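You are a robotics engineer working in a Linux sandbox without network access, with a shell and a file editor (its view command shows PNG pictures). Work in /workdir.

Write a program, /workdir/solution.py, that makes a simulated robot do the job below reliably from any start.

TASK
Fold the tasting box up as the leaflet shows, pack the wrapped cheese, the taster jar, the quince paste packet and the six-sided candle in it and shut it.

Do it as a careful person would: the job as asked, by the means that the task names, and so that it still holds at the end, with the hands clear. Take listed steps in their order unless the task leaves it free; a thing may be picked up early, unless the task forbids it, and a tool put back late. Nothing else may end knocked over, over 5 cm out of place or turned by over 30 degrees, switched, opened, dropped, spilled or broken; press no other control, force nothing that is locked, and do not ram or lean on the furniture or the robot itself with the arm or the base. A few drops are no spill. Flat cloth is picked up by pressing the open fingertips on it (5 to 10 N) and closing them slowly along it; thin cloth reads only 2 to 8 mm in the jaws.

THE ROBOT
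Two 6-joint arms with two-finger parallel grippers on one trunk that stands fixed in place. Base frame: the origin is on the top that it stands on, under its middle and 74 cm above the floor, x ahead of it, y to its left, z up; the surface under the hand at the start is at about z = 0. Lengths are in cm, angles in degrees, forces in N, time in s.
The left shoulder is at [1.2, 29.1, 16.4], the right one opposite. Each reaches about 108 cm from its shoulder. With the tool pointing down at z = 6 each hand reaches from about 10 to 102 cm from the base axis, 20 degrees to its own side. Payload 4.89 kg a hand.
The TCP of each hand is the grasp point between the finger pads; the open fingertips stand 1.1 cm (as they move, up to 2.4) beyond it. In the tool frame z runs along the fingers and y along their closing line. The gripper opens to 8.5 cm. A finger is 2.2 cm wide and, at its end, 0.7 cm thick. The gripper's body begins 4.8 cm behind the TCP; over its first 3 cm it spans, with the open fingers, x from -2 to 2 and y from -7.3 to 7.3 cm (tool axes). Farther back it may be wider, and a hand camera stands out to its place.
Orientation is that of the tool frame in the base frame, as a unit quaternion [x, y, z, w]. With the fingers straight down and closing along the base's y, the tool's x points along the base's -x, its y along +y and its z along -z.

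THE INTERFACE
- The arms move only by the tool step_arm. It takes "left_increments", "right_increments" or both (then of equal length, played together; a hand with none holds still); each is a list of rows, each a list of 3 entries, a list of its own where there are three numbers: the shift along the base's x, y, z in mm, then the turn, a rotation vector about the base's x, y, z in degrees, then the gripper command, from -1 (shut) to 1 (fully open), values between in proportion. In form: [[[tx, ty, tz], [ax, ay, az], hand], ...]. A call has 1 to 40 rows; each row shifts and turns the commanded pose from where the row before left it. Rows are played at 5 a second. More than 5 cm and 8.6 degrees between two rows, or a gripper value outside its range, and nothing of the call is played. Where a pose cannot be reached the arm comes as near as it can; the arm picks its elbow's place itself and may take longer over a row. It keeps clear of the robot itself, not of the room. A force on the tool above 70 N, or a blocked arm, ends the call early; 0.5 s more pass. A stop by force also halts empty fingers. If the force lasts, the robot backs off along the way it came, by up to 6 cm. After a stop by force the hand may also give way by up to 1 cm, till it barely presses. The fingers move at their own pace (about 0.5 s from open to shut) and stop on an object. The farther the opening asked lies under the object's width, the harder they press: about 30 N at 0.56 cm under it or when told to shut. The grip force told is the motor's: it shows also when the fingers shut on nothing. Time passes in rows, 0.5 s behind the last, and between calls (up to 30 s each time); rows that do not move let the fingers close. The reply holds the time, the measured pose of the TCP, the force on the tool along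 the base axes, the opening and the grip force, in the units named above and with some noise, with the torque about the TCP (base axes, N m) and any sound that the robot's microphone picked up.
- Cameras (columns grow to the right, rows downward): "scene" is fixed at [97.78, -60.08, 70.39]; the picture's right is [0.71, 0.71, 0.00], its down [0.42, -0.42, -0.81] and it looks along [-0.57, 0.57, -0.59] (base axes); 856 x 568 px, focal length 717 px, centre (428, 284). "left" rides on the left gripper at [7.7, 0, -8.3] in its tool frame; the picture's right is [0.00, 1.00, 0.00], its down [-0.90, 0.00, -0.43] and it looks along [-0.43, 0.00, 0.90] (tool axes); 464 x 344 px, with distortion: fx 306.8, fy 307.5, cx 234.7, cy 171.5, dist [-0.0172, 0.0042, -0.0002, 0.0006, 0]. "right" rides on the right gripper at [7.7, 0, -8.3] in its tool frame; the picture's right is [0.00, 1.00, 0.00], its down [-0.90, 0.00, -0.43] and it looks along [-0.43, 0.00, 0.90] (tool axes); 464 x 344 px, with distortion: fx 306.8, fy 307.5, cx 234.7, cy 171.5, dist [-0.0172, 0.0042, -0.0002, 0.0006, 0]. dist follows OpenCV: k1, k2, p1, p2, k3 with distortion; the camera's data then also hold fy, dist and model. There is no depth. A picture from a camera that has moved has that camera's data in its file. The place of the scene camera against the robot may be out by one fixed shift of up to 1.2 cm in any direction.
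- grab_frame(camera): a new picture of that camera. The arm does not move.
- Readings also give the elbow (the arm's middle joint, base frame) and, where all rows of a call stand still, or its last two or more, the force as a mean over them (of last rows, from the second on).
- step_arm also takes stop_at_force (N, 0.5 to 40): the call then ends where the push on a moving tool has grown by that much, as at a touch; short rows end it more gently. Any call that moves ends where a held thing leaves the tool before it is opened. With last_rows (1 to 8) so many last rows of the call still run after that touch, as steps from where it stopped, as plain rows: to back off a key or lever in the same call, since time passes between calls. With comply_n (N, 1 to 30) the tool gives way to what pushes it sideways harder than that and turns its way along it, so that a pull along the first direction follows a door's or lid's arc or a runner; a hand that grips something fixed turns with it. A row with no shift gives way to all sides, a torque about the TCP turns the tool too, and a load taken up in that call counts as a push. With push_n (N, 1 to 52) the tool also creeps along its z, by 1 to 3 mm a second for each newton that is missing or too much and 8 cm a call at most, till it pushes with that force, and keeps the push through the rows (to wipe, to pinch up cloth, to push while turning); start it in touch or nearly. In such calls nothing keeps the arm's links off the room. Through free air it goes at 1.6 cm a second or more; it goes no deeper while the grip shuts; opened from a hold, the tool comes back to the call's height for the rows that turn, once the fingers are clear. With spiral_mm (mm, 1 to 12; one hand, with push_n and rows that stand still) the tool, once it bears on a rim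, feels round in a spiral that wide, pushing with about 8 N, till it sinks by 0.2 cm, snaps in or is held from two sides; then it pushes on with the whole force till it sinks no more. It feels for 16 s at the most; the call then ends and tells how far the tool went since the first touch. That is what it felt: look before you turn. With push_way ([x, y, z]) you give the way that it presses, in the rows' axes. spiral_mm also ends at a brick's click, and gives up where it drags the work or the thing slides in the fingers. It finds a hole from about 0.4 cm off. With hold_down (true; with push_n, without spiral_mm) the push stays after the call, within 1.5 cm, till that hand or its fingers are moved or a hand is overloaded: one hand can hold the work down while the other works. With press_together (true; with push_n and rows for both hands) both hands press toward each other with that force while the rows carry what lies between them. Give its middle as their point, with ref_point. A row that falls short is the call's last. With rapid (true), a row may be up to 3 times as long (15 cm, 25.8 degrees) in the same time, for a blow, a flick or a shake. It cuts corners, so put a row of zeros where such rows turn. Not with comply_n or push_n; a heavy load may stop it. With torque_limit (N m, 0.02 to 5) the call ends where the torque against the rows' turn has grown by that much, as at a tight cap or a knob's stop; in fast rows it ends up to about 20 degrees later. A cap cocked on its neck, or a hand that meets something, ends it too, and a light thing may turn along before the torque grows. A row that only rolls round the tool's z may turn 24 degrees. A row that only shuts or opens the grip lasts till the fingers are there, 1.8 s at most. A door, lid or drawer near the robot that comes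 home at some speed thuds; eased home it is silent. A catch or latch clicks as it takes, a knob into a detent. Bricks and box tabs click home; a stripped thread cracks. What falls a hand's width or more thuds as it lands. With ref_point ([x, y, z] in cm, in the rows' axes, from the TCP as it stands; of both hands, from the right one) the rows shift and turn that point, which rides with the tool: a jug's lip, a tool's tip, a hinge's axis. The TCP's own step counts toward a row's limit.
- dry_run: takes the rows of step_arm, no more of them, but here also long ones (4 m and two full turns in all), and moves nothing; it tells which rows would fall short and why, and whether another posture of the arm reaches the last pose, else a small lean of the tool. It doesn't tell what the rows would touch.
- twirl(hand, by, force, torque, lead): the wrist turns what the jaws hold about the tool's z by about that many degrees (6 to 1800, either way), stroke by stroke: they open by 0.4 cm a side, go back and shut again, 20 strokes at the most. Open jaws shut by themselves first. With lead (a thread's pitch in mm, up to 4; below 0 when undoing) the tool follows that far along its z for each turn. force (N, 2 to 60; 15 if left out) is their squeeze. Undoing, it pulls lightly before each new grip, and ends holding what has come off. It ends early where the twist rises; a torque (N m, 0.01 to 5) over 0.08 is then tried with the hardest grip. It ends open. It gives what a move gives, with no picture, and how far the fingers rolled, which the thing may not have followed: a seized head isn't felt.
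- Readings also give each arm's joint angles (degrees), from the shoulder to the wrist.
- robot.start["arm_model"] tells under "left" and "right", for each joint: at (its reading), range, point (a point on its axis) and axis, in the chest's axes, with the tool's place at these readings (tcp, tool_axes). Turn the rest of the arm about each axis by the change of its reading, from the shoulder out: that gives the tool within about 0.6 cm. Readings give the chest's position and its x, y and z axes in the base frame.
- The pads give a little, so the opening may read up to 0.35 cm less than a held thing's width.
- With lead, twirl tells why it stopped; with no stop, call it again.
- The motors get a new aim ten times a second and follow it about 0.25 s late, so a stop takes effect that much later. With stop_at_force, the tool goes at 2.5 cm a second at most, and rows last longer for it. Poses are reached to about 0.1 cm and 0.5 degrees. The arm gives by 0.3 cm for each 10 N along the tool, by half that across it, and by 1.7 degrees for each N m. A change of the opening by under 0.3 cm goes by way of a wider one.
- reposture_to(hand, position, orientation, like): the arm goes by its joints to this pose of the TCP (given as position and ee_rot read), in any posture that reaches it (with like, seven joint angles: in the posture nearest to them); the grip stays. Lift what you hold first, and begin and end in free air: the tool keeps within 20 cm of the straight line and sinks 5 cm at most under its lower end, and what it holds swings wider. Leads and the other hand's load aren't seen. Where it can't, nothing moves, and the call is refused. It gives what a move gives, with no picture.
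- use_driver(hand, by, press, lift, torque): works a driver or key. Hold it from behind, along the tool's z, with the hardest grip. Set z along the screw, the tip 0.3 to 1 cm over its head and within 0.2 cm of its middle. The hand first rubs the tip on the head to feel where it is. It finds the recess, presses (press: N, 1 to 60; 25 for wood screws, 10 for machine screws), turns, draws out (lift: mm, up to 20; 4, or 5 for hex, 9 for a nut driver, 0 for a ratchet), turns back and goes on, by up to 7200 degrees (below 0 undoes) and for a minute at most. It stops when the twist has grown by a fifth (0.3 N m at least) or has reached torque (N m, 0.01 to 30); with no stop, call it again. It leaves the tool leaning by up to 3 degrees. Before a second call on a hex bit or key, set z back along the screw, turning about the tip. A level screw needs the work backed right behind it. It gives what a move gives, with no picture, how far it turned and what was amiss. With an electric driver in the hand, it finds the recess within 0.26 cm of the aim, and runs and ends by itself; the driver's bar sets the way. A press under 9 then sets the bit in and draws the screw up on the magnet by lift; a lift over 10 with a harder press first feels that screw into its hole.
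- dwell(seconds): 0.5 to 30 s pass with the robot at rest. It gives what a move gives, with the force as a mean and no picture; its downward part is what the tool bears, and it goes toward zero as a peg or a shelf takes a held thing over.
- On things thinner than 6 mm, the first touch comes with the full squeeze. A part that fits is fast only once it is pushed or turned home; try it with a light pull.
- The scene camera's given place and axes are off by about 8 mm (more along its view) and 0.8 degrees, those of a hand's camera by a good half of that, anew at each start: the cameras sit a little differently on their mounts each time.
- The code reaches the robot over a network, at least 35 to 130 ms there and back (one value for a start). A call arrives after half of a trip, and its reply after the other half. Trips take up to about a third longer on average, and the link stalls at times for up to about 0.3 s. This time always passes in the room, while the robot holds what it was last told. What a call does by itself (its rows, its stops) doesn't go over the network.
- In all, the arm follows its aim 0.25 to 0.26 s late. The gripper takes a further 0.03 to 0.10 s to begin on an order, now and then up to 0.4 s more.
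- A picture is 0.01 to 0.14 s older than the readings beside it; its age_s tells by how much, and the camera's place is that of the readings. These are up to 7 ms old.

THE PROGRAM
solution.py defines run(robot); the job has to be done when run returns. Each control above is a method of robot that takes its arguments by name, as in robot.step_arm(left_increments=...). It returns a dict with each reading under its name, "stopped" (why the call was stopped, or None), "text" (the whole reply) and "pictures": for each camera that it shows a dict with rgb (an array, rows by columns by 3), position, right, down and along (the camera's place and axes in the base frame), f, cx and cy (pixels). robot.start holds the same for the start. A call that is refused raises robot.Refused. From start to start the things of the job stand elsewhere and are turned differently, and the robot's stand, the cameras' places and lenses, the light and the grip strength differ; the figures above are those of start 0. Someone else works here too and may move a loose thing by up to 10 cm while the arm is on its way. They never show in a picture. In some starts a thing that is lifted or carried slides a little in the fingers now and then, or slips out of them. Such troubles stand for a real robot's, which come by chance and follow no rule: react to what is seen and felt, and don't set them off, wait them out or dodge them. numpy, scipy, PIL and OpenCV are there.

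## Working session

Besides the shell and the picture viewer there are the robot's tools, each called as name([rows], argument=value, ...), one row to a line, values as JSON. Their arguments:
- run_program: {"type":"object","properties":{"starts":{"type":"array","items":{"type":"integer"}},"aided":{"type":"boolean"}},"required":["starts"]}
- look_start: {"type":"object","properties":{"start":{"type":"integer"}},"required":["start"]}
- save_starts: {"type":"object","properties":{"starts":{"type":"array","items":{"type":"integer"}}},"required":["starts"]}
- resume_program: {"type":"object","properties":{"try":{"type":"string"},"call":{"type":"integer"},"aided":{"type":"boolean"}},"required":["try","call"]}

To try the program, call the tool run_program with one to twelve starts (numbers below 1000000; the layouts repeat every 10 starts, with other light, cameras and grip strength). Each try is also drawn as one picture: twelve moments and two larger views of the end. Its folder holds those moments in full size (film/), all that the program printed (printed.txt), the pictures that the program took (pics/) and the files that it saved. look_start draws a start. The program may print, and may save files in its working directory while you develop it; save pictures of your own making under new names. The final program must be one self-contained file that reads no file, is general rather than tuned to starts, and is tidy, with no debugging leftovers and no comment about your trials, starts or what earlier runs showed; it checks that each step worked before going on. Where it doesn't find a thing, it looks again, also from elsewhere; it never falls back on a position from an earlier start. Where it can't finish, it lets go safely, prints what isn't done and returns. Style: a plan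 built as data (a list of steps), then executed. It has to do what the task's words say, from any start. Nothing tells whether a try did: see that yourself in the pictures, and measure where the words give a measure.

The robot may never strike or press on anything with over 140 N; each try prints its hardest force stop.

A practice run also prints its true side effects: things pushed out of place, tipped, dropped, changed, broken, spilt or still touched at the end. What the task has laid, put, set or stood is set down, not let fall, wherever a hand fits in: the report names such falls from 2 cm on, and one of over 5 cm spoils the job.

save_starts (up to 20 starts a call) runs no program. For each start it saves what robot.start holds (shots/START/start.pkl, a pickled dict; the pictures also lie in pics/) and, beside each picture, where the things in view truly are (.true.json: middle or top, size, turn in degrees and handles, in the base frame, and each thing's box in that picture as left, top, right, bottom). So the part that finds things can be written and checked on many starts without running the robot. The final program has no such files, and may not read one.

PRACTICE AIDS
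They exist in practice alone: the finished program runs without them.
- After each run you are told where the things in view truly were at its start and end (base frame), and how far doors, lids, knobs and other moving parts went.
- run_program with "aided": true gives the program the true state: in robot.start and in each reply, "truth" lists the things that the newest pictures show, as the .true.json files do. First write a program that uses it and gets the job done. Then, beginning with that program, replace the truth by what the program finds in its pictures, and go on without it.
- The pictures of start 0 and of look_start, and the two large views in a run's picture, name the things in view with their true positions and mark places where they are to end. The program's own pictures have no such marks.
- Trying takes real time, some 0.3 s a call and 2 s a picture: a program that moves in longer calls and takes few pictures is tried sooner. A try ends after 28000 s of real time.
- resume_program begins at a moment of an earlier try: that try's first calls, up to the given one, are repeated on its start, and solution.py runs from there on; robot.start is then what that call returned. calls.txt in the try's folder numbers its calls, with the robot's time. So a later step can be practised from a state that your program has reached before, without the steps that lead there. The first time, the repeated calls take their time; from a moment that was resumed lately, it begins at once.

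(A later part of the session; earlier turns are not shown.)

```bash
cd /workdir; cat src/a_*.py src/b_*.py
```

```text
"""Folds the tasting box as its leaflet shows, packs the four things in it and shuts it."""
import re
from collections import namedtuple
from contextlib import suppress
from itertools import product

import cv2
import numpy as np
from scipy.ndimage import map_coordinates
from scipy.sparse.csgraph import dijkstra
from scipy.spatial.transform import Rotation

# ---------------------------------------------------------------- geometry (cm, degrees)

HANDS = ('left', 'right')
X, Y, UP = np.eye(3)
OPEN, FINGER = 8.5, 2.2                      # the widest opening and a finger's width
NOWHERE = (0, 0, 0)                          # the place at which a thing's own frame is the base frame

Pose = namedtuple('Pose', 'p R w')          # TCP, tool axes, opening


def sind(a):
    return np.sin(np.radians(a))


def cosd(a):
    return np.cos(np.radians(a))


def unit(v):
    return np.asarray(v, float) / np.linalg.norm(v)


def wrap(a):
    return (a + 180) % 360 - 180


def other(hand):
    return HANDS[hand == 'left']


def steps(a, b, size):
    """Values from a to b, both included, at most `size` apart."""
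    return np.linspace(a, b, max(1, int(np.ceil(abs(b - a) / size))) + 1)


def turn(yaw):
    """Rotation matrices about the vertical."""
    c, s, o = cosd(yaw), sind(yaw), np.zeros_like(yaw, float)
    return np.stack([np.stack(row, -1) for row in ((c, -s, o), (s, c, o), (o, o, o + 1))], -2)


def put(place, points):
    """Points of a thing's own frame in the base frame; a place is (x, y, yaw)."""
    return np.asarray(points, float) @ turn(place[2]).T + [place[0], place[1], 0]


def take(place, points):
    """Points of the base frame in a thing's own frame."""
    return (np.asarray(points, float) - [place[0], place[1], 0]) @ turn(place[2])


def tool(along, camera):
    """Tool axes with the fingers pointing `along` and the camera towards `camera`."""
    z = unit(along)
    x = unit(np.asarray(camera, float) - z * (z @ camera))
    return np.column_stack([x, np.cross(z, x), z])


def tip_length(w):
    """How far the fingertips stand beyond the TCP at an opening."""
    return np.sqrt(32.5 - (w / 2 - .6) ** 2) - 3.29


def tip_pose(tip, along, camera, w=0.):
    """The pose that has the middle between the fingertips at `tip`."""
    R = tool(along, camera)
    return Pose(np.asarray(tip, float) - tip_length(w) * R[:, 2], R, w)


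def heading(azimuth):
    return np.array([cosd(azimuth), sind(azimuth), 0])


def leaning(tip, lean, azimuth, roll=0., w=0.):
    """A hand that leans towards an azimuth; its camera is `roll` degrees on from that side."""
    along = -UP * cosd(lean) - heading(azimuth) * sind(lean)
    return tip_pose(tip, along, cosd(roll) * heading(azimuth) + sind(roll) * heading(azimuth + 90), w)


def placed(place, pose):
    return Pose(put(place, pose.p), turn(place[2]) @ pose.R, pose.w)


def moved(pose, shift=0., w=None):
    return Pose(pose.p + shift, pose.R, pose.w if w is None else w)


# ---------------------------------------------------------------- the arms

SHOULDER = np.array([6, 42, 16.39])
MIRROR = {'left': np.array([1., 1, 1]), 'right': np.array([1., -1, 1])}
JOINT_RANGE = np.array([[-170, 170], [-95, 112], [2, 164], [-66, 273], [12, 168], [-175, 175]], float)
UPPER, FORE, OFFSET, WRIST, REACH = 42.5, 39.2, 13.4, 10., 24.2


def dot(a, b):
    return (a * b).sum(-1)


def arm_plane(q1):
    o = np.zeros_like(q1)
    return np.stack([cosd(q1), -sind(q1), o], -1), np.stack([sind(q1), cosd(q1), o], -1)


def joints(hand, p, R):
    """Joint angles for tool poses (any leading shape); NaN where a pose is out of reach."""
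    z, x = R[..., 2] * MIRROR[hand], R[..., 0] * MIRROR[hand]
    wrist = p * MIRROR[hand] - REACH * z - SHOULDER
    with np.errstate(invalid='ignore', divide='ignore'):
        q1 = -np.degrees(np.arctan2(wrist[..., 1], wrist[..., 0])
                         + np.arcsin(OFFSET / np.hypot(wrist[..., 0], wrist[..., 1])))
        e, n = arm_plane(q1)
        q5 = np.degrees(np.arccos(-dot(z, n)))
        a = np.degrees(np.arctan2(-dot(z, e), -z[..., 2]))
        u = cosd(a)[..., None] * e - sind(a)[..., None] * UP
        r, h = dot(wrist - WRIST * u, e), wrist[..., 2] - WRIST * u[..., 2]
        q3 = np.degrees(np.arccos((r * r + h * h - UPPER ** 2 - FORE ** 2) / (2 * UPPER * FORE)))
    q2 = np.degrees(np.arctan2(r, h) - np.arctan2(FORE * sind(q3), UPPER + FORE * cosd(q3)))
    q6 = np.degrees(np.arctan2(dot(np.cross(u, x), z), -dot(u, x)))
    return np.stack([wrap(q1), q2, q3, (q2 + q3 - a + 66) % 360 - 66, q5, q6], -1)


def skeleton(q):
    """The left arm's sideways axis, elbow, wrist point, wrist axis and tool axes z and x."""
    c = [q[..., i, None] for i in range(6)]
    e, n = arm_plane(q[..., 0])
    elbow = SHOULDER + UPPER * (sind(c[1]) * e + cosd(c[1]) * UP)
    wrist = elbow + FORE * (sind(c[1] + c[2]) * e + cosd(c[1] + c[2]) * UP)
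    a = c[1] + c[2] - c[3]
    u = cosd(a) * e - sind(a) * UP
    z = -sind(c[4]) * (sind(a) * e + cosd(a) * UP) - cosd(c[4]) * n
    return n, elbow, wrist, u, z, np.cross(z, u) * sind(c[5]) - u * cosd(c[5])


def tool_at(hand, q):
    n, _, wrist, u, z, x = skeleton(q)
    z, x = z * MIRROR[hand], x * MIRROR[hand]
    return (wrist - OFFSET * n + WRIST * u) * MIRROR[hand] + REACH * z, np.stack([x, np.cross(z, x), z], -1)


# The arm as balls: first the links from the shoulder out, then the gripper, last the fingers.
LINK_RADII = [7, 6.5] + [6.3] * 2 + [5.2] * 6 + [5.8] * 3 + [4.2] * 7 + [4.4] * 6
GRIPPER = np.array([[0, 0, -26.5, 4.2], [0, 0, -21.5, 4.3], [0, 0, -16.5, 4.1], [0, 0, -12, 3.9], [0, 0, -8, 3.7],
                    [8.2, 0, -9.5, 2.6], [5, 0, -11, 1.8], [-4.2, 1.2, -9.8, 2.1], [-4.2, -1.2, -9.8, 2.1]])
RADII = np.array(LINK_RADII + list(GRIPPER[:, 3]) + [1.9, 1.6, 1.1, 1.1] * 2)
BERTH = RADII + np.pad([0, .5, 1, 1.3, 1, 1, 1.3, 2, 3, 4, .5, 1.5, 4.2] + [.5] * 7 + [2, 1.5, 1.5, .5, .3], (0, 18))    # kept by the controller
ROOT, OUTER, LINKS, HAND = slice(0, 8), slice(20, None), slice(0, len(LINK_RADII)), slice(len(LINK_RADII), None)
FINGERS = np.isin(np.arange(len(RADII)), len(RADII) - np.array([1, 2, 5, 6]))


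def hand_balls(tcp, x, z, w):
    y, w = np.cross(z, x), np.asarray(w, float)[..., None]
    tip = tip_length(w)
    finger = ((4.5 + .13 * w, -5.8), (1.9 + .38 * w, tip - 5.6), (w / 2 + .2, tip - 2.8), (w / 2 + .1, tip - .9))
    return np.stack([tcp + a * x + b * y + c * z for a, b, c, _ in GRIPPER]
                    + [tcp + s * b * y + c * z for s in (1, -1) for b, c in finger], -2)


def balls(hand, q, w):
    """Middles of the arm's balls for joint angles (..., 6) and openings (...)."""
    n, elbow, wrist, u, z, x = skeleton(q)
    top = SHOULDER + 0 * n
    links = ([top - 11 * UP, top + UP, top - 8 * n, top - 15.5 * n]
             + [top + (elbow - top) * t - 13.8 * n for t in np.arange(1, 7) / 7]
             + [elbow - d * n for d in (2, 8, 14.5)]
             + [elbow + (wrist - elbow) * t - .7 * n for t in np.arange(1, 8) / 8]
             + [wrist - d * n for d in (-1.5, 3.5, 8.5)]
             + [wrist - OFFSET * n + d * u for d in (-1.5, 2.5, 6.5)])
    tcp = wrist - OFFSET * n + WRIST * u + REACH * z
    return np.concatenate([np.stack(links, -2), hand_balls(tcp, x, z, w)], -2) * MIRROR[hand]


def arm_balls(hand, poses):
    """The balls of an arm in each of some poses."""
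    p, R, w = map(np.array, zip(*poses))
    return balls(hand, joints(hand, p, R), w)


def gap(a, ra, b, rb):
    """The least distance between two sets of balls."""
    d2 = dot(a, a)[..., :, None] + dot(b, b)[..., None, :] - 2 * a @ np.swapaxes(b, -1, -2)
    return (np.sqrt(np.maximum(d2, 0)) - ra[:, None] - rb).min((-1, -2))


def apart(a, b):
    """How far the balls of two arms are from where the controller stops them."""
    return gap(a, BERTH, b, BERTH) + .5


MAST = np.array([[0, 0, 2.5, 6.2], [5, 0, 10.5, 3.8], [0, 0, 10.5, 4], [-6, 0, 10.5, 3.8]]
                + [[-.2 * (z - 13), 0, z, 3.2] for z in range(15, 90, 5)])


# ---------------------------------------------------------------- moving the arms

class Trouble(Exception):
    """A step did not go as planned."""


class OutOfReach(Trouble):
    """The controller did not let an arm go all the way."""


class Arms:
    """Plays lists of poses and keeps track of what the arms were told and what they feel."""

    def __init__(self, robot):
        self.robot = robot
        self.last = robot.start
        self.heard = []
        self.aim = {hand: self.pose(hand) for hand in HANDS}

    def pose(self, hand):
        R = Rotation.from_quat(self.last[hand + '_ee_rot']).as_matrix()
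        return Pose(np.array(self.last[hand + '_position']), R, min(OPEN, self.width(hand)))

    def width(self, hand):
        return max(0., self.last[hand + '_grip_width'])

    def force(self, hand):
        return np.array(self.last[hand + '_ft_force'])

    def settle(self, hand):
        """Takes the measured pose as the commanded one; true in free air and after a stop."""
        self.aim[hand] = moved(self.pose(hand), w=self.aim[hand].w)

    def rows(self, hand, way, speed):
        """The rows along a way, each with the pose that it ends at."""
        rows, a = [], self.aim[hand]
        for b in way:
            shift = b.p - a.p
            spin = Rotation.from_matrix(b.R @ a.R.T).as_rotvec(degrees=True)
            n = max(1, int(np.ceil(max(np.linalg.norm(shift) / speed, np.linalg.norm(spin) / 8))))
            row = [list(shift * 10 / n), list(spin / n), float(np.clip(2 * b.w / OPEN - 1, -1, 1))]
            rows += [(row, b)] * n
            a = b
        return rows

    def play(self, ways, speed=3., still=1, **options):
        """Moves along {hand: poses}; tells whether a touch that was asked for ended the move."""
        rows = {hand: self.rows(hand, way, speed) for hand, way in ways.items()}
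        count = max(map(len, rows.values())) + still
        for some in rows.values():
            some += [([[0, 0, 0], [0, 0, 0], some[-1][0][2]], some[-1][1])] * (count - len(some))
        for first in range(0, count, 40):
            part = {hand + '_increments': [row for row, _ in some[first:first + 40]] for hand, some in rows.items()}
            self.last = self.robot.step_arm(**part, **options)
            self.heard += re.findall(r'\w+', ' '.join(re.findall(r'heard: (.*)', self.last['text'])))
            stop = self.last['stopped']
            short = re.search(r'row \d+: ([^;]*); short by ([\d.]+) cm and ([\d.]+) degrees', self.last['text'])
            if short and not stop and max(float(short[2]), float(short[3]) / 6) > .45:
                self.aim.update({hand: moved(self.pose(hand), w=some[min(count, first + 40) - 1][1].w) for hand, some in rows.items()})
                raise OutOfReach(short[1])
            if not stop:
                continue
            row = re.search(r'row (\d+)', stop)
            done = min(count, first + (int(row.group(1)) if row else 1)) - 1
            for hand, some in rows.items():
                self.aim[hand] = moved(self.pose(hand), w=some[done][1].w)
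            if 'as much as was asked' in stop:
                return True
            if 'left the tool' not in stop:
                raise Trouble(stop)
            rest = {hand: list({id(pose): pose for _, pose in some[done:]}.values()) for hand, some in rows.items()}
            return self.play(rest, speed, still, **options)
        self.aim.update({hand: way[-1] for hand, way in ways.items()})
        return False

    def go(self, hand, *way, **options):
        return self.play({hand: list(way)}, **options)

    def shift(self, hand, by, w=None, **options):
        return self.go(hand, moved(self.aim[hand], by, w), **options)

    def touch(self, hand, by, force=3):
        return self.shift(hand, by, speed=.2, still=0, stop_at_force=force)

    def press(self, hand, direction, force, **options):
        self.shift(hand, 0, still=5, push_n=force, push_way=list(direction), **options)

    def back_off(self, hand, by, w=None):
        """Leaves a contact, in which the commanded pose may have crept."""
        self.shift(hand, by, w, still=2)
        self.settle(hand)
```

```bash
cd /workdir; cat src/c_*.py src/e_*.py
```

```text
# ---------------------------------------------------------------- the box, the leaflet and the things

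# The box's frame has its origin under the middle of the base and y towards the lid.
RIGHT, LEFT, BACK, FRONT = 1, -1, 1, -1
SIDE_NAME, END_NAME = {RIGHT: 'right', LEFT: 'left'}, {BACK: 'back', FRONT: 'front'}
CARD, WALL, LID, FLAP, WING = .3, 5.3, 18.29, 4.4, 4.5
SIDE_X, EAR_Y, FRONT_Y, BACK_Y, WING_X = 9.12, 9.3, -9.7, 9.65, 8.7
LID_Y = BACK_Y + WALL
FLAP_Y = LID_Y + LID

Panel = namedtuple('Panel', 'parent at out outline')       # the crease's place and the way from it to the panel


def both_sides(*half):
    return list(half) + [(-x, y) for x, y in reversed(half)]


PANELS = {
    'base': Panel(None, (0, BACK_Y), (0, -1), both_sides((9.16, -9.8), (9.16, BACK_Y))),
    'front wall': Panel('base', (0, FRONT_Y), (0, -1), both_sides((9.26, -15), (9.26, FRONT_Y))),
    'wall top': Panel('front wall', (0, -15), (0, -1), both_sides((8.9, -15.62), (8.9, -15))),
    'inner wall': Panel('wall top', (0, -15.62), (0, -1), both_sides((8.6, -20.8), (8.9, -15.62))),
    'back wall': Panel('base', (0, BACK_Y), (0, 1), both_sides((9.16, BACK_Y), (9.16, LID_Y))),
    'lid': Panel('back wall', (0, LID_Y), (0, 1), both_sides((WING_X, LID_Y), (WING_X, FLAP_Y))),
    'flap': Panel('lid', (0, FLAP_Y), (0, 1), both_sides((8.25, FLAP_Y), (7.05, 37.68))),
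}
for side, word in SIDE_NAME.items():
    PANELS[f'{word} side'] = Panel('base', (side * SIDE_X, 0), (side, 0), np.array(
        [(SIDE_X, -EAR_Y), (14.48, -EAR_Y), (14.48, EAR_Y), (SIDE_X, EAR_Y)]) * (side, 1))
    PANELS[f'{word} wing'] = Panel('lid', (side * WING_X, 0), (side, 0), np.array(
        [(WING_X, 15.3), (10, 15.85), (11.2, 17), (12.4, 18.8), (13.25, 20.6), (13.25, 30.75), (WING_X, 32.55)]) * (side, 1))
    for end, which in END_NAME.items():
        PANELS[f'{word} {which} ear'] = Panel(f'{word} side', (0, end * EAR_Y), (0, end), np.array(
            [(9.32, EAR_Y), (14.26, EAR_Y), (14.26, 13.3), (13.3, 15.27), (9.32, 15.27)]) * (side, end))


def panel_frames(place, angles):
    """For each panel the rotation and shift from the flat blank to the base frame."""
    frames = {None: (turn(place[2]), put(place, [0, 0, 0]))}
    for name, panel in PANELS.items():
        R, t = frames[panel.parent]
        x, y = panel.out
        K, a = np.array([[0, 0, -x], [0, 0, -y], [x, y, 0]]), angles.get(name, 0)
        bend, at = np.eye(3) + sind(a) * K + (1 - cosd(a)) * K @ K, np.array([*panel.at, CARD / 2])
        frames[name] = R @ bend, t + R @ (at - bend @ at)
    return frames


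def panel_corners(angles):
    """The corners of each panel in the box's frame."""
    frames = panel_frames((0, 0, 0), angles)
    return {name: np.asarray(panel.outline) @ frames[name][0][:, :2].T + frames[name][1] for name, panel in PANELS.items()}


def box_slabs(place, angles):
    """The panels as slabs: middle, axes and half sizes."""
    frames, slabs = panel_frames(place, angles), []
    for name, panel in PANELS.items():
        (R, t), low, high = frames[name], np.min(panel.outline, 0), np.max(panel.outline, 0)
        slabs.append((R @ [*(low + high) / 2, CARD / 2] + t, R, np.array([*(high - low) / 2, CARD / 2])))
    return slabs


def slab_gap(points, slabs):
    """The distance from each point to the nearest slab."""
    least = np.full(points.shape[:-1], 99. ** 2)
    for middle, R, half in slabs:
        beyond = np.maximum(np.abs((points - middle) @ R) - half, 0)
        least = np.minimum(least, np.einsum('...i,...i', beyond, beyond))
    return np.sqrt(least)


# The leaflet's frame has its origin under the middle of its foot and y towards its back.
BOARD_WIDTH, BOARD_LENGTH, BOARD_SLOPE, FOOT = 42., 29.7, 63., 19.3
BOARD_EDGE, BOARD_UP = -FOOT / 2 * Y, np.array([0, cosd(BOARD_SLOPE), sind(BOARD_SLOPE)])


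def leaflet_slabs(place):
    R = turn(place[2])
    board = R @ np.column_stack([X, BOARD_UP, np.cross(X, BOARD_UP)])
    return [(put(place, BOARD_EDGE + BOARD_UP * BOARD_LENGTH / 2), board, np.array([BOARD_WIDTH / 2, BOARD_LENGTH / 2, .3])),
            (put(place, [0, 0, 0]), R, np.array([BOARD_WIDTH / 2, FOOT / 2, .5])),
            (put(place, [0, 3.4, 7]), R, np.array([1, 5, 7]))]


def polygon(corners, width):
    """A regular outline that is `width` across its flats, with a flat towards x."""
    a = (np.arange(corners) + .5) * 360 / corners
    return np.column_stack([cosd(a), sind(a)]) * width / 2 / cosd(180 / corners)


# Each thing is gripped across its own x; after `period` degrees it looks the same again.
Thing = namedtuple('Thing', 'outline height period middle rim')
THINGS = {
    'cheese': Thing(polygon(24, 5.2), 2.8, 15, 'white', 'white'),
    'jar': Thing(polygon(24, 4.8), 3.1, 15, 'white', 'yellow'),
    'quince paste': Thing(np.array(both_sides((2.2, -3.3), (2.2, 3.3))), 2.4, 180, 'red', 'red'),
    'candle': Thing(polygon(6, 4.3), 2.6, 60, 'yellow', 'yellow'),
}


def thing_slab(name, place):
    thing = THINGS[name]
    return put(place, [0, 0, thing.height / 2]), turn(place[2]), np.array([*thing.outline.max(0), thing.height / 2])


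def grasp(name, lean=0, roll=0):
    """The hand's pose on a thing, in the thing's frame."""
    tip = 1.7 * UP - .8 * (UP * cosd(lean) + Y * sind(lean)) + .6 * sind(lean) * UP
    return leaning(tip, lean, 90, roll, 2 * THINGS[name].outline[:, 0].max())


# ---------------------------------------------------------------- planning

FEET = np.array([[0, 0, 6.3], [6, 42, 7.7], [6, -42, 7.7]])        # x, y, radius of the mast's and the arms' feet
FENCE = 67.                                                        # the arms need this much room to each side
TIGHT, ROOMY, AMPLE = .6, 1.3, 4.                                  # clearances: to go on, to aim for, and enough

Part = namedtuple('Part', 'way helps')                             # key poses of one hand, and choices for the other
Variant = namedtuple('Variant', 'how parts')
Choice = namedtuple('Choice', 'score hand how ways helps')


def stacked(ways):
    """Ways of equal length as one pose of arrays."""
    return Pose(*(np.array([[pose[i] for pose in way] for way in ways]) for i in range(3)))


def spread_over(places, points):
    """Points of the box's frame at each of many places."""
    return np.asarray(points, float) @ np.swapaxes(turn(places[:, 2]), 1, 2) + (places * [1, 1, 0])[:, None]


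def seen_from(places, points):
    """Points of the base frame in the box's frame at each of many places."""
    return (points - (places * [1, 1, 0])[:, None]) @ turn(places[:, 2])


class Footprint:
    """How far it is from some panels, seen from above, in any of some states."""

    def __init__(self, states, names=PANELS):
        chart = np.ones((400, 400), np.uint8)
        for corners, name in product(map(panel_corners, states), names):
            cv2.fillConvexPoly(chart, np.int32(np.rint(corners[name][:, 1::-1] * 2 + 200)), 0)
        self.far = np.minimum(cv2.distanceTransform(chart, cv2.DIST_L2, 5) / 2, 99)

    def gaps(self, places, circles):
        """The gap to each circle (x, y, radius) at each place."""
        cells = np.clip(np.rint(seen_from(places, circles * [1, 1, 0]) * 2 + 200), 0, 399).astype(int)
        return self.far[cells[..., 0], cells[..., 1]] - circles[:, 2]


class Room:
    """What is known of the table and of all that is on it."""

    def __init__(self):
        self.table = self.leaflet = self.place = None
        self.fence = -FENCE, FENCE
        self.angles, self.things, self.packed, self.locked = {}, {}, set(), set()

    def set_table(self, place, half):
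        """The arms may reach a little beyond the table's ends; farther out there may be a wall."""
        self.table, ends = (place, half), place[1] + (np.abs(turn(place[2])[1, :2]) @ half + 11) * np.array([-1, 1])
        self.fence = min(ends[0], -FENCE), max(ends[1], FENCE)

    def inside(self, points):
        """How far points lie inside the table's edge."""
        place, half = self.table
        return (half - np.abs((points[..., :2] - place[:2]) @ turn(place[2])[:2, :2])).min(-1)

    def fixed_circles(self):
        if self.leaflet is None:
            return FEET
        rim = border(both_sides((BOARD_WIDTH / 2, -FOOT / 2), (BOARD_WIDTH / 2, FOOT / 2)), 2)[:, :3]
        return np.vstack([FEET, put(self.leaflet, rim) + [0, 0, .5]])

    def thing_circles(self, names):
        return np.reshape([[*self.things[name][:2], np.linalg.norm(THINGS[name].outline, axis=1).max()]
                           for name in names], (-1, 3))

    def slabs(self, things=(), box=False):
        """The leaflet, some things and, if asked for, those panels of the box that do not lie flat."""
        panels = box_slabs(self.place, self.angles) if box and self.place is not None else []
        return ((leaflet_slabs(self.leaflet) if self.leaflet is not None else [])
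                + [thing_slab(name, self.things[name]) for name in things] + [slab for slab in panels if slab[0][2] > .8])

    def clearance(self, hand, q, w, slabs):
        """An arm's balls, and how clear it is of its joints' stops, the table, the fence, the mast, itself and some slabs."""
        B = balls(hand, q, w)
        return B, np.nan_to_num(np.min([
            (np.minimum(B[..., 1] - self.fence[0], self.fence[1] - B[..., 1]) - RADII).min(-1),
            np.minimum(q - JOINT_RANGE[:, 0], JOINT_RANGE[:, 1] - q).min(-1) / 3,
            (B[..., 2] - RADII)[..., 2:-8].min(-1), gap(B, BERTH, MAST[:, :3], MAST[:, 3]) + 1,
            gap(B[..., OUTER, :], RADII[OUTER], B[..., ROOT, :], RADII[ROOT]),
            (slab_gap(B, slabs) - RADII)[..., 2:].min(-1)], 0), nan=-99)

    def clear_at(self, hand, poses, slabs):
        p, R, w = map(np.array, zip(*poses))
        return self.clearance(hand, joints(hand, p, R), w, slabs)

    def reach(self, hand, places, ways, slabs, tall=()):
        """An arm's balls and least clearance for each place of the box and each way."""
        ways, R = stacked(ways), turn(places[:, 2])[:, None, None]
        q = joints(hand, (R @ ways.p[..., None])[..., 0] + (places * [1, 1, 0])[:, None, None], R @ ways.R)
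        B, clear = self.clearance(hand, q, ways.w, slabs)
        if tall:
            links = seen_from(places, B[..., LINKS, :].reshape(len(places), -1, 3)).reshape(B[..., LINKS, :].shape)
            clear = np.fmin(clear, (slab_gap(links, tall) - RADII[LINKS]).min(-1))
        return B, np.where(np.ptp(q[..., 5], axis=-1) < 180, clear.min(-1), -99)

    def best_help(self, hand, places, part, slabs, tall, least, enough):
        """For each place, the clearance of a part with the best help of the other hand, and which that is."""
        B, own = (a[:, 0] for a in self.reach(hand, places, [part.way], slabs, tall))
        which = np.zeros(len(places), int)
        if part.helps is None:
            return own, which
        best, first = np.full(len(places), -99.), 0
        while first < len(part.helps):
            left = np.flatnonzero((own > least) & (best < np.minimum(own, enough)))
            if not len(left):
                break
            some = part.helps[first:first + 1 + 300 // len(left)]
            C, clear = self.reach(other(hand), places[left], some, slabs, tall)
            between = np.minimum(gap(B[left, None], BERTH, C[..., LINKS, :], BERTH[LINKS]),
                                 gap(B[left, None][..., LINKS, :], BERTH[LINKS], C[..., HAND, :], BERTH[HAND]))
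            clear = np.fmin(np.minimum(clear, np.minimum(own[left, None], enough)), between.min(-1) + .5)
            better = clear.max(1) > best[left]
            best[left[better]], which[left[better]] = clear.max(1)[better], first + clear.argmax(1)[better]
            first += len(some)
        return best, which

    def choose(self, step, things, tried=()):
        """The best way to do a step where the box is, clear of some things; None if there is none."""
        here, slabs, best, top = self.place[None], self.slabs(things), None, -np.inf
        if (self.inside(put(self.place, step.rests)).min() < 0
                or step.sweep.gaps(here, self.fixed_circles()).min() < 0
                or step.sweep.gaps(here, self.thing_circles(things)).min(initial=9) < 0):
            return None
        for variant, hand in product(step.options, HANDS):
            shunned = 2 * sum(choice.hand == hand and choice.how is variant.how for choice in tried)
            least = max(TIGHT, top + shunned)
            found = [self.best_help(hand, here, part, slabs, step.tall, least, AMPLE) for part in variant.parts]
            score = min(AMPLE, *(clear[0] for clear, _ in found))
            if score > least:
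                top = score - shunned
                best = Choice(score, hand, variant.how, [part.way for part in variant.parts],
                              [part.helps and part.helps[i[0]] for part, (_, i) in zip(variant.parts, found)])
        return best

    def suits(self, step, places, need):
        """Whether a step can be done at each of many places."""
        fit = ((self.inside(spread_over(places, step.rests)).min(1) > 1.2)
               & (step.footprint.gaps(places, self.fixed_circles()).min(1) > 1))
        done, slabs = np.zeros(len(places), bool), self.slabs()
        for variant, hand in product(step.options, HANDS):
            left = np.flatnonzero(fit & ~done)
            for part in variant.parts:
                if len(left):
                    left = left[self.best_help(hand, places[left], part, slabs, step.tall, need, need + .1)[0] > need]
            done[left] = True
        return done

    def slide_gaps(self, goals, circles):
        """The least gap to each circle on the straight slide to each goal."""
        footprint = Footprint([self.angles])
        return np.min([footprint.gaps(self.place + t * (goals - self.place), circles) for t in steps(1 / 8, 1, 1 / 8)], 0)

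    def better_place(self, coming, turns):
        """A place within a straight slide at which the next step, and as many more as may be, can be done."""
        goals = self.place + np.array(list(product(range(-24, 37, 2), range(-42, 43, 3), turns)))
        goals = goals[self.inside(spread_over(goals, coming[0].rests)).min(1) > 1.2]
        circles = self.fixed_circles()
        now = Footprint([self.angles]).gaps(self.place[None], circles)
        goals = goals[(self.slide_gaps(goals, circles) >= np.minimum(now - .3, .6)).all(1)]
        for need in (ROOMY + .8, ROOMY + .2, TIGHT + .3):
            left = goals[self.suits(coming[0], goals, need)] if len(goals) else goals
            if len(left) >= 8:
                break
        if not len(left):
            return None
        cost = (np.linalg.norm((left - self.place)[:, :2], axis=1) + .3 * np.abs(left[:, 2] - self.place[2])
                + 25 * (self.slide_gaps(left, self.thing_circles(self.things)) < 1.5).sum(1))
        alive = np.argsort(cost)[:1500]
        for step in coming[1:]:
            if len(alive):
                alive = alive[self.suits(step, left[alive], need)]
                cost[alive] -= 8
        return left[cost.argmin()]

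    def best_stroke(self, grips, move):
        """The hand, the grip and the largest part of a move of the box that it can make with that grip."""
        tall = [slab for slab in box_slabs(NOWHERE, self.angles) if slab[0][2] > 6]
        places = self.place + steps(0, 1, 1 / 6)[:, None] * move
        ways = [[moved(grip, 7 * UP), grip] for grip in grips]
        clear = np.array([np.minimum.accumulate(self.reach(hand, places, ways, self.slabs(), tall)[1]) for hand in HANDS])
        merit = np.where(clear > TIGHT, np.minimum(clear, AMPLE) + 4 * np.arange(7)[:, None], -99)[:, 1:]
        hand, part, grip = np.unravel_index(merit.argmax(), merit.shape)
        if merit.max() < 0:
            raise Trouble('no hand can slide the box')
        return HANDS[hand], grips[grip], (part + 1) / 6

    def free_places(self, name, goal, hands):
        """Places for a thing that are out of the box's way up to its goal, and that some hands can reach upright."""
        spots = np.array([(x, y, 2.6) for x in range(12, 80, 4) for y in range(-84, 85, 4)])
        others = np.vstack([self.fixed_circles(), self.thing_circles(set(self.things) - {name})])
        spots = spots[(self.inside(spots) > 6) & (np.linalg.norm((spots[:, None] - others)[..., :2], axis=2) - others[:, 2] > 9).all(1)]
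        away = Footprint([{}]).gaps(self.place + steps(0, 1, 1 / 6)[:, None] * (goal - self.place), spots).min(0)
        cost = np.linalg.norm((spots - self.things[name])[:, :2], axis=1) - 4 * np.minimum(away, 18)
        places = np.array([(*spots[i, :2], yaw) for i in np.argsort(cost) if away[i] > 7 for yaw in range(0, 360, 90)]).reshape(-1, 3)
        way = [moved(grasp(name), 10 * UP), grasp(name)]
        fit = {hand: self.reach(hand, places, [way], self.slabs())[1][:, 0] > 3 for hand in HANDS}
        return np.vstack([places[fit[hand] & fit[second]][:8] for hand in hands for second in HANDS])

    def best_carry(self, name, goals, leans):
        """The hand, its grasp, and the thing's place as it is taken up and as it is set down at one of some goals."""
        starts = self.things[name] + np.outer(np.arange(0, 360, max(30, THINGS[name].period)), UP)
        others, best = [thing for thing in self.things if thing != name], (-99, None)
        for lean, roll, hand in product(leans, (0, 180), HANDS):
            grip = grasp(name, lean, roll)
            wide = moved(grip, w=min(OPEN, grip.w + 2))
            first = self.reach(hand, starts, [[moved(wide, 10 * UP), wide]], self.slabs(others, box=True))[1][:, 0]
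            second = self.reach(hand, goals, [[moved(grip, 10 * UP), grip]], self.slabs(others))[1][:, 0]
            spins = [joints(hand, put(place, grip.p), turn(place[2]) @ grip.R)[5] for place in (*starts, *goals)]
            swing = np.nan_to_num(np.abs(np.subtract.outer(spins[:len(starts)], spins[len(starts):])))
            clear = np.minimum.outer(first, second)
            far = np.linalg.norm((starts[0] - SHOULDER * MIRROR[hand])[:2]) + np.linalg.norm((goals - starts[0])[:, :2], axis=1)
            merit = np.minimum(clear, 3) - swing / 400 - lean / 40 - far / 40
            i, j = np.unravel_index(np.where(clear > TIGHT, merit, -99).argmax(), merit.shape)
            if clear[i, j] > TIGHT and merit[i, j] > best[0]:
                best = merit[i, j], hand, grip, starts[i], goals[j]
        return best[1:] if best[1] else None

    def route(self, hand, start, goal, second, w, room):
        """Joint angles from one pose to another that keep some `room` to all things and to the second arm's balls."""
        slabs = self.slabs(self.things, box=True)
        weights = np.array([1.6, 1.6, 1.2, .7, .7, .5])

        def clearance(q):
            B, clear = self.clearance(hand, q, np.full(len(q), w), slabs)
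            return np.fmin(np.minimum(clear, (B[..., 2] - RADII)[:, -8:].min(1) - 1), apart(B, second))

        def free(a, b):
            q = np.linspace(a, b, 2 + int(np.abs((b - a) * weights).max() / 2))
            need = np.minimum(room, (ends - .15 + .04 * np.linalg.norm((q[:, None] - nodes[:2]) * weights, axis=2)).min(1))
            return (clearance(q) > need).all()

        vias = [moved(pose, up * UP) for up in (0, 5, 10, 16, 24) for pose in (start, goal)]
        nodes = joints(hand, np.array([pose.p for pose in vias]), np.array([pose.R for pose in vias]))
        ends = clearance(nodes[:2])
        if ends[0] < -50 or ends[1] < 0:
            return None
        random = np.random.default_rng(0)
        for count in (0, 60) if room > 2 else (0, 60, 300):
            between = nodes[0] + random.random((count, 6)) * (nodes[1] - nodes[0])
            between[::2, 1:3] = random.uniform([-30, 50], [30, 110], (count // 2, 2))
            between += random.normal(0, [15, 10, 12, 0, 8, 30], (count, 6))
            between[:, 3] = between[:, 1] + between[:, 2] - random.uniform(*np.sort(nodes[:2] @ [0, 1, 1, -1, 0, 0]) + [-10, 10], count)
            nodes = np.vstack([nodes, between])
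            nodes = np.vstack([nodes[:2], nodes[2:][clearance(nodes[2:]) > room + .2]])
            lengths = np.linalg.norm((nodes[:, None] - nodes) * weights, axis=2) + 8
            for _ in range(20 + count):
                cost, before = dijkstra(lengths, indices=1, return_predecessors=True)
                if np.isinf(cost[0]):
                    break
                path = [0]
                while path[-1] != 1:
                    path.append(before[path[-1]])
                blocked = [(i, j) for i, j in zip(path, path[1:]) if not free(nodes[i], nodes[j])]
                if not blocked:
                    return nodes[path]
                for i, j in blocked:
                    lengths[i, j] = lengths[j, i] = 0
        return None
```

```bash
cd /workdir; cat src/f_*.py
```

```text
# ---------------------------------------------------------------- the steps, in the box's frame

class Crease:
    """Hand poses at a crease: u runs outward from it, z up and s along it."""

    def __init__(self, at, out, along=(0, 0)):
        self.at, self.out, self.along = (np.array([*v, 0.]) for v in (at, out, along))

    def pose(self, u, z, s, lean, inner, camera, w):
        across = self.out * cosd(lean) - UP * sind(lean)
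        return tip_pose(self.at + u * self.out + z * UP + s * self.along + inner * across,
                        -UP * cosd(lean) - self.out * sind(lean), camera, w)

    def edgewise(self, u, z, lean, camera):
        """Shut fingers with the tip of their narrow inner side at u, z."""
        return self.pose(u, z, 0, lean, FINGER / 2, camera * self.out, 0.)

    def astride(self, u, z, w, lean=0., s=0.):
        """Fingers that open across the crease, with the tip of the inner pad at u, z, s."""
        return self.pose(u, z, s, lean, w / 2, self.along, w)


def shape(poses):
    return np.array([hand_balls(pose.p, pose.R[:, 0], pose.R[:, 2], pose.w) for pose in poses])


def leaving_room(helps, way, states=(), least=1.5):
    """Those ways of a second hand that keep clear of the first hand's way, the table and the box in some states."""
    B, radii = np.array([shape(some) for some in helps]), RADII[HAND]
    slabs = [slab for angles in states for slab in box_slabs(NOWHERE, angles)]
    fits = ((gap(B[:, :, None], radii, shape(way), radii).min((1, 2)) > least)
            & ((np.minimum(slab_gap(B, slabs), B[..., 2]) - radii)[..., ~FINGERS[HAND]].min((1, 2)) > .3))
    return [some for some, fit in zip(helps, fits) if fit]


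def helpers(tips, way, states, leans=(12, 30), least=1.5):
    """The ways in which a second hand can have its fingertips on one of some points."""
    hows = product(leans, tips, range(0, 360, 45), range(0, 360, 90))
    return leaving_room([[leaning(tip, lean, *how)] for lean, tip, *how in hows], way, states, least)


class Step:
    """A piece of work on the box, as a rule by one hand while the other holds the box down."""
    leaves = {}             # the angles that it leaves panels at
    passes = ()             # other angles on the way there
    accepts = {}            # the ranges that those must then lie in
    rests = [(x, y, 0) for x in (-5, 5) for y in (-6, 9)]       # points that must lie on the table

    def prepare(self, before):
        self.before, self.after = before, {**before, **self.leaves}
        self.states = [before, *({**before, **angles} for angles in self.passes), self.after]
        corners = [panel_corners(angles) for angles in self.states]
        self.sweep = Footprint(self.states, [name for name in PANELS if np.ptp([c[name] for c in corners], axis=0).max() > 1])
        self.footprint = Footprint(self.states)
        self.tall = [slab for angles in self.states for slab in box_slabs(NOWHERE, angles) if slab[0][2] > 6]
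        self.options = list(self.variants())

    def do(self, job, choice):
        job.take_up(self, choice)
        self.start(job, choice)
        self.work(job, choice.hand, choice.how, choice)
        job.room.angles = dict(self.after)
        job.let_go(choice.hand, other(choice.hand))

    def start(self, job, choice):
        job.hold_down(other(choice.hand), choice.helps[0][0])
        job.locate(self.accepts)

    def done(self, room):
        return all(low <= room.angles.get(name, 0) <= high for name, (low, high) in self.accepts.items())


class Fold(Step):
    """Lifts a panel by its edge and folds it far over, so that it springs back to where it belongs."""

    def __init__(self, panel, at, length, top, dwell, rest, holds):
        self.name, self.panel = f'fold up the {panel}', panel
        self.crease, self.length = Crease(at, PANELS[panel].out), length
        self.top, self.dwell, self.holds = top, dwell, holds
        self.leaves, self.passes, self.accepts = {panel: rest}, [{panel: top - 4}], {panel: (rest - 22, rest + 25)}
        if PANELS[panel].parent == 'lid':
            self.rests = [(x, y, 0) for x in (-5, 5) for y in (3, 29)]
        else:
            self.leaves.update({name: -40 for name in PANELS if PANELS[name].parent == panel})

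    def behind(self, r, angle, camera):
        """The fingertips on the panel's outer face, r from the crease."""
        lean = np.interp(angle, [30, 60, 100, 150], [0, 12, 12, 0])
        off = np.interp(angle, [0, 70], [0, CARD / 2])
        return self.crease.edgewise(r * cosd(angle) + off * sind(angle), r * sind(angle) + off * (1 - cosd(angle)), lean, camera)

    def variants(self):
        for camera in (1, -1):
            way = [self.crease.edgewise(self.length + 1.2, z, 0, camera) for z in (8, 0)]
            way += [self.behind(self.length - 1.1, angle, camera) for angle in (60, self.top)]
            yield Variant(camera, [Part(way, helpers(self.holds, way, self.states, (12, 27, 42)))])

    def work(self, job, hand, camera, choice):
        L, inner = self.length, self.length - 1.1

        def beside(z):
            return self.crease.edgewise(L + .7, z, 0, camera)

        job.go(hand, beside(8), beside(.7))
        floor = job.feel_table(hand, beside(0))
        r = L - .4
        if job.room.angles.get(self.panel, 0) < 20:
            r = L - job.bear_on(hand, self.crease.edgewise(L, floor, 0, camera), -self.crease.out, 14.5)
            job.go(hand, *(self.behind(r, angle, camera) for angle in steps(3, 27, 3)))
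            job.go(hand, beside(r * sind(27)), beside(.5), beside(floor))
            r += .1
        job.go(hand, self.crease.edgewise(r, floor, 0, camera), speed=.5, still=2)
        job.go(hand, *(self.behind(np.interp(angle, [30, 70], [r, inner]), angle, camera)
                       for angle in [*steps(3, 30, 3), *steps(34, self.top, 5)]), still=3)
        aim = self.top
        for _ in range(self.dwell):
            tip = job.tip(hand) - self.crease.at
            aim += self.top - 2 - np.degrees(np.arctan2(tip[2] - CARD / 2, tip @ self.crease.out - FINGER / 2))
            job.go(hand, self.behind(inner, aim, camera), still=3)
        job.go(hand, *(self.behind(inner, angle, camera) for angle in steps(self.top, 50, 10)),
               self.crease.edgewise(L, 8, 0, camera))


class TuckEar(Step):
    """Sweeps an ear far into the box, low down, so that its soft side wall does not give way."""

    def __init__(self, side, end, top, rest):
        self.panel = f'{SIDE_NAME[side]} {END_NAME[end]} ear'
        self.name, self.side, self.end, self.top = f'tuck in the {self.panel}', side, end, top
        self.crease = Crease((side * SIDE_X, end * EAR_Y), (side, 0), (0, end))
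        self.leaves, self.passes, self.accepts = {self.panel: rest}, [{self.panel: 20}], {self.panel: (60, 120)}

    def behind(self, angle, camera, up=0.):
        off = FINGER / 2 * abs(cosd(angle)) + .7 * abs(sind(angle)) + CARD / 2
        u, s = off * cosd(angle) - 4.3 * sind(angle), off * sind(angle) + 4.3 * cosd(angle)
        return self.crease.pose(u, 1.3 + up, s, np.interp(angle, [45, 135], [14, -8]), 0, camera * self.crease.out, 0.)

    def variants(self):
        for camera in (1, -1):
            way = [self.behind(-65, camera, 7)] + [self.behind(angle, camera) for angle in (-65, 0, 80, self.top)]
            yield Variant(camera, [Part(way, helpers([(-3 * self.side, -3 * self.end, CARD)], way, self.states))])

    def work(self, job, hand, camera, choice):
        job.go(hand, self.behind(-65, camera, 7), self.behind(-65, camera))
        job.go(hand, *(self.behind(angle, camera) for angle in steps(-55, self.top, 8)), still=8)
        job.go(hand, *(self.behind(angle, camera) for angle in steps(140, 65, 15)), self.behind(65, camera, 7))


class Raise(Step):
    """Takes a chain of panels by its side edge, turns it upright about its first crease and lets it down again."""

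    def __init__(self, panel, r, edge, load, top, upright, rest, hold):
        self.name, self.panel, self.r, self.edge, self.load = f'fold up the {panel}', panel, r, edge, load
        self.top, self.hold = top, hold
        self.leaves, self.passes, self.accepts = {panel: rest}, [{panel: 45}, upright], {panel: (rest - 14, rest + 20)}

    def at(self, angle, side, camera, out=0., up=0.):
        panel = PANELS[self.panel]
        tip = [side * (self.edge + FINGER / 2 + out), panel.at[1] + panel.out[1] * self.r * cosd(angle), self.r * sind(angle) + up]
        return tip_pose(tip, -UP, camera * X)

    def variants(self):
        for how in product((RIGHT, LEFT), (1, -1)):
            way = [self.at(0, *how, 1, 8)] + [self.at(angle, *how, 1) for angle in (0, 45, self.top)]
            yield Variant(how, [Part(way, helpers([self.hold], way, self.states))])

    def lift(self, job, hand, how):
        """Tells whether the edge stayed on the fingers till it was upright."""
        first, inward = job.room.angles.get(self.panel, 0), turn(job.room.place[2]) @ X * -how[0]
        first *= first > 6
        job.go(hand, self.at(first, *how, .8, 8), self.at(first, *how, .8, .7))
        up = max(-2, .3 - self.r * sind(first)) if first else job.feel_table(hand, self.at(0, *how, .8))
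        job.go(hand, self.at(first, *how, .8, up), self.at(first, *how, -.1, up), speed=.5)
        job.arms.press(hand, inward, self.load)

        def carry(a, b):
            job.go(hand, *(self.at(angle, *how, -.1, up) for angle in steps(a, b, 40 / self.r)), still=3,
                   push_n=self.load, push_way=list(inward))
            return job.arms.force(hand) @ inward < -self.load / 3

        held = carry(first, 55) and carry(55, self.top)
        if held:
            carry(self.top, self.leaves[self.panel] - np.degrees(up / self.r))
        job.arms.back_off(hand, inward * (abs(job.tip(hand)[0]) - self.edge - FINGER / 2 - 1.2))
        job.arms.shift(hand, 6 * UP)
        return held

    def work(self, job, hand, how, choice):
        for _ in range(3):
            if self.lift(job, hand, how):
                return
            job.locate(self.accepts)
        raise Trouble(f'the {self.panel} slips off the fingers')


class RollFront(Step):
    """Rolls the inner wall over the ears and down; the other hand then presses its tabs home."""
    name = 'roll the inner wall over and click its tabs home'
    leaves = {'front wall': 90, 'wall top': 90, 'inner wall': 90, 'right side': 90, 'left side': 90,
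              'right front ear': 90, 'left front ear': 90}
    accepts = {'front wall': (80, 100)}
    SPRUNG = {'front wall': 52, 'wall top': 40, 'inner wall': 62}

    @staticmethod
    def way(camera, rolled=False):
        crease = Crease((2.5 * camera, FRONT_Y), (0, -1), (camera, 0))
        if rolled:
            way = [crease.astride(u, z, OPEN, 25) for u, z in ((-1, 13), (-2.7, 7.6), (-7.2, 7.2))]
        else:
            way = [crease.astride(12.5, 9.5, 4, 25), crease.astride(11.7, 5.2, 4, 25)]
            way += [crease.astride(9.3 * cosd(angle) + .7 * sind(angle), 9.3 * sind(angle), 4, 25) for angle in steps(35, 90, 5)]
        for angle in steps(95 if rolled else 5, 160, 5):
            top = min(90, angle)
            u = -.62 * sind(top) - 3.7 * sind(angle) + np.interp(angle, [0, 65], [.8, CARD / 2]) * cosd(angle)
            z = 5.45 + .62 * cosd(top) + np.interp(angle, [0, 60], [3.3, 3.7]) * cosd(angle) + CARD / 2 * sind(angle)
            lean = np.interp(angle, [90, 135, 160], [25, 10, 0])
            outer = .17 + np.interp(angle, [75, 105], [.7, 0])
            way.append(crease.astride(u, z, max(4 if angle < 60 else 0, (outer - u) / cosd(lean)), lean))
        return way + [crease.astride(-.7, 2, .85)]

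    def variants(self):
        for camera in (1, -1):
            way = self.way(camera)
            key, tops = [way[i] for i in (0, 1, 13, 31, -1)], [(-x * camera, -9.35, 5.8) for x in (6, 7.5)]
            yield Variant(camera, [Part(key, helpers([(0, 3, CARD)], key, self.states)),
                                   Part(way[-1:], helpers(tops, way[-1:], [self.after], (15, 30, 45), .5))])

    def work(self, job, hand, camera, choice):
        way, second, top = self.way(camera, job.room.angles.get('inner wall', 0) > 20), other(hand), choice.helps[1][0]
        job.room.angles.update(self.SPRUNG)
        job.go(hand, *way[:-1])
        job.room.angles = dict(self.after)
        self.draw_in(job, hand, way[-1])
        job.let_go(second)
        job.bring({second: placed(job.room.place, moved(top, 3 * UP))}, stay=hand)
        job.arms.heard.clear()
        for again in range(3):
            if again:
                self.draw_in(job, hand, way[-1])
            job.go(second, moved(top, 1.3 * UP))
            job.arms.touch(second, -2 * UP, 5)
            for force in (15, 28, 42):
                job.arms.press(second, -UP, force)
            job.arms.back_off(second, 4 * UP)
            if job.arms.heard.count('click') >= 2:
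                break
        job.go(hand, moved(way[-1], w=4), still=2)
        job.go(hand, moved(way[-1], 7 * UP, 4))
        if job.arms.heard.count('click') < 2:
            job.room.angles.update(self.SPRUNG)
            raise Trouble('the tabs did not click')
        job.room.locked = set(self.leaves)

    @staticmethod
    def draw_in(job, hand, pinch):
        """Squeezes the two walls together and lifts, till the tabs have come over the base to their slots."""
        job.go(hand, moved(pinch, .3 * Y, 0), still=3)
        for up in (.3, .6, .9, 1.2):
            close = job.arms.width(hand) < 1.05
            job.go(hand, moved(pinch, up * UP, 0), still=3)
            if close:
                break
        job.go(hand, moved(pinch, up / 2 * UP), still=3)


class Pack(Step):
    """Sets a thing down in a quarter of the tray, with the fingers across that quarter's diagonal."""

    def __init__(self, thing, side, end):
        self.name, self.thing = f'pack the {thing}', thing
        self.slots = [np.array([3.7 * side, 3.7 * end, -45 * side * end + spin]) for spin in (0, 180)]

    def variants(self):
        for slot in self.slots:
            grip = placed(slot, grasp(self.thing))
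            yield Variant(slot, [Part([moved(grip, 10 * UP), grip], None)])

    def do(self, job, choice):
        job.pack(self)

    def done(self, room):
        return self.thing in room.packed


def lid_point(wall, lid, a, n=0., x=0.):
    """The point a along the lid from its hinge and n off its outer face."""
    both = wall + lid
    return np.array([x, BACK_Y + WALL * cosd(wall) + a * cosd(both) + n * sind(both),
                     CARD / 2 + WALL * sind(wall) + a * sind(both) - n * cosd(both)])


class BendLid(Step):
    """Lifts the lid from under its flap and bends it far forward; the other hand keeps the box from sliding."""
    name = 'fold the lid forward'
    leaves, accepts = {'back wall': 50, 'lid': 30}, {'back wall': (36, 75), 'lid': (15, 60)}
    passes = [{'back wall': 45}, {'back wall': 90}, {'back wall': 90, 'lid': 62}]
    PATH = np.array([(0, 0, 23, -1.1), (0, 0, 19.6, -1.1), (12, 0, 18.8, .3), (25, 3, 17.3, .9),       # back wall, lid,
                     (45, 7, 16.5, 1), (67, 8, 16.5, 1), (89, 10, 16.5, .9), (89, 36, 16.5, .9), (89, 62, 16.5, .9)])      # along, off

    def at(self, t, azimuth, roll):
        wall, lid, along, off = (np.interp(t, range(len(column)), column) for column in self.PATH.T)
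        return leaning(lid_point(wall, lid, along, off), np.interp(wall + lid, [40, 100, 140], [50, 35, 20]), azimuth, roll)

    def variants(self):
        for how in product((90, 55, 125), (180, 130, 230)):
            way = [moved(self.at(0, *how), 7 * UP)] + [self.at(t, *how) for t in (0, 4, 6, 8)]
            yield Variant(how, [Part(way, helpers([(0, -11.3, 2.5)], way, self.states[3:4], (20, 35)))])

    def start(self, job, choice):
        job.go(other(choice.hand), moved(choice.helps[0][0], 8 * UP - Y), moved(choice.helps[0][0], -Y), choice.helps[0][0])

    def work(self, job, hand, how, choice):
        job.go(hand, choice.ways[0][0], *(self.at(t, *how) for t in steps(0, 8, .2)), still=8)
        job.go(hand, *(self.at(t, *how) for t in steps(8, 4, .25)), moved(self.at(4, *how), 4 * Y + 2 * UP))
        job.go(other(hand), moved(choice.helps[0][0], -2 * Y), moved(choice.helps[0][0], 6 * UP - 2 * Y))


class Shut(Step):
    """One open hand brings back wall and lid home as a corner; the other tucks the flap in behind the front wall."""
    name = 'shut the box'
    leaves = {'back wall': 90, 'lid': 91, 'flap': 88, 'right back ear': 90, 'left back ear': 90}
    passes, accepts = [{'back wall': 90, 'lid': 45}], {'back wall': (82, 98), 'lid': (84, 99)}
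    MEET = [(-11.5, 12.5), (-9.8, 10.5), (-8.3, 9.5), (-7.4, 9.3)]                      # the tucking fingertips' y, z
    TUCK = [(72, -7.6, 8.3), (76, -7.9, 7.3), (79, -8.2, 6.8), (81, -8.4, 6.6)]         # the lid's angle and y, z

    @staticmethod
    def corner(lid, camera, swing, back=-.1):
        """One fingertip on the upright back wall and the other on the lid."""
        leans = np.arange(0, 80, .1)
        lean = leans[np.abs((OPEN * sind(leans) - 1.8) * sind(lid) - (OPEN * cosd(leans) - .25) * cosd(lid)).argmin()]
        along = -UP * cosd(lean) - Y * sind(lean)
        tip = np.array([0, 9.9 + back - OPEN / 2 * cosd(lean), 3.8 + OPEN / 2 * sind(lean)])
        return tip_pose(tip - FINGER / 2 * sind(abs(swing)) * along, along * cosd(swing) + X * sind(swing),
                        camera * (X * cosd(swing) - along * sind(swing)), OPEN)

    def variants(self):
        spots = [(-16, 13), (-16, 13), self.MEET[-1], self.TUCK[-1][1:]]
        tucks = [[leaning((0, y, z), 55, *how) for y, z in spots] for how in product((270, 240, 300), (90, 270))]
        for swing, camera in product((0, -30, 30), (1, -1)):
            way = [self.corner(40, camera, swing, 13)] + [self.corner(lid, camera, swing) for lid in (40, 68, 81)]
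            yield Variant((camera, swing), [Part(way, leaving_room(tucks, way, least=0))])

    def start(self, job, choice):
        job.go(other(choice.hand), choice.helps[0][0])

    def work(self, job, hand, how, choice):
        second, waiting = other(hand), choice.helps[0][0]

        def tuck(y, z):
            return placed(job.room.place, moved(waiting, (y + 16) * Y + (z - 13) * UP))

        job.go(hand, self.corner(40, *how, 13))
        job.go(hand, *(self.corner(lid, *how) for lid in (40, 50, 60, 68)), speed=1, still=2)
        job.arms.go(second, *(tuck(y, z) for y, z in self.MEET), speed=.7, still=2)
        for lid, y, z in self.TUCK:
            job.arms.play({hand: [placed(job.room.place, self.corner(lid, *how))], second: [tuck(y, z)]}, speed=.4, still=2)
        job.arms.go(second, tuck(-16, 10))
        for lid in (85, 88, 91, 93):
            job.go(hand, self.corner(lid, *how), speed=.4, still=3)
            if job.force(hand)[2] > 8 and lid < 91:
                job.go(hand, self.corner(60, *how), self.corner(40, *how), self.corner(40, *how, 13), speed=1.5)
                raise Trouble('the flap or a wing did not go in')
        job.go(hand, moved(self.corner(93, *how), 2 * Y + 6 * UP), speed=1)


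PLAN = [
    *(Fold(f'{SIDE_NAME[side]} side', (side * SIDE_X, 0), 5.36, 163, 3, 91, [(-x * side, y, CARD) for x in (4, 2) for y in (-3.5, 3.5)])
      for side in (RIGHT, LEFT)),
    *(TuckEar(side, FRONT, top=154, rest=84) for side in (RIGHT, LEFT)),
    Raise('front wall', r=9.5, edge=8.69, load=9, top=87, upright={'front wall': 87}, rest=40, hold=(0, 3, CARD)),
    RollFront(),
    *(TuckEar(side, BACK, top=170, rest=93) for side in (RIGHT, LEFT)),
    Raise('back wall', r=19, edge=13.25, load=6, top=97, upright={'back wall': 88, 'lid': 13}, rest=4, hold=(0, -1, CARD)),
    *(Fold(f'{SIDE_NAME[side]} wing', (side * WING_X, 25), 4.55, 167, 1, 90, [(-x * side, y, CARD) for x in (3.5, 1.5) for y in (21, 28)])
      for side in (RIGHT, LEFT)),
    Fold('flap', (0, FLAP_Y), 4.44, 107, 0, 56, [(0, 21, CARD)]),
    Pack('cheese', RIGHT, FRONT), Pack('jar', RIGHT, BACK), Pack('quince paste', LEFT, BACK), Pack('candle', LEFT, FRONT),
    BendLid(), Shut(),
]
```

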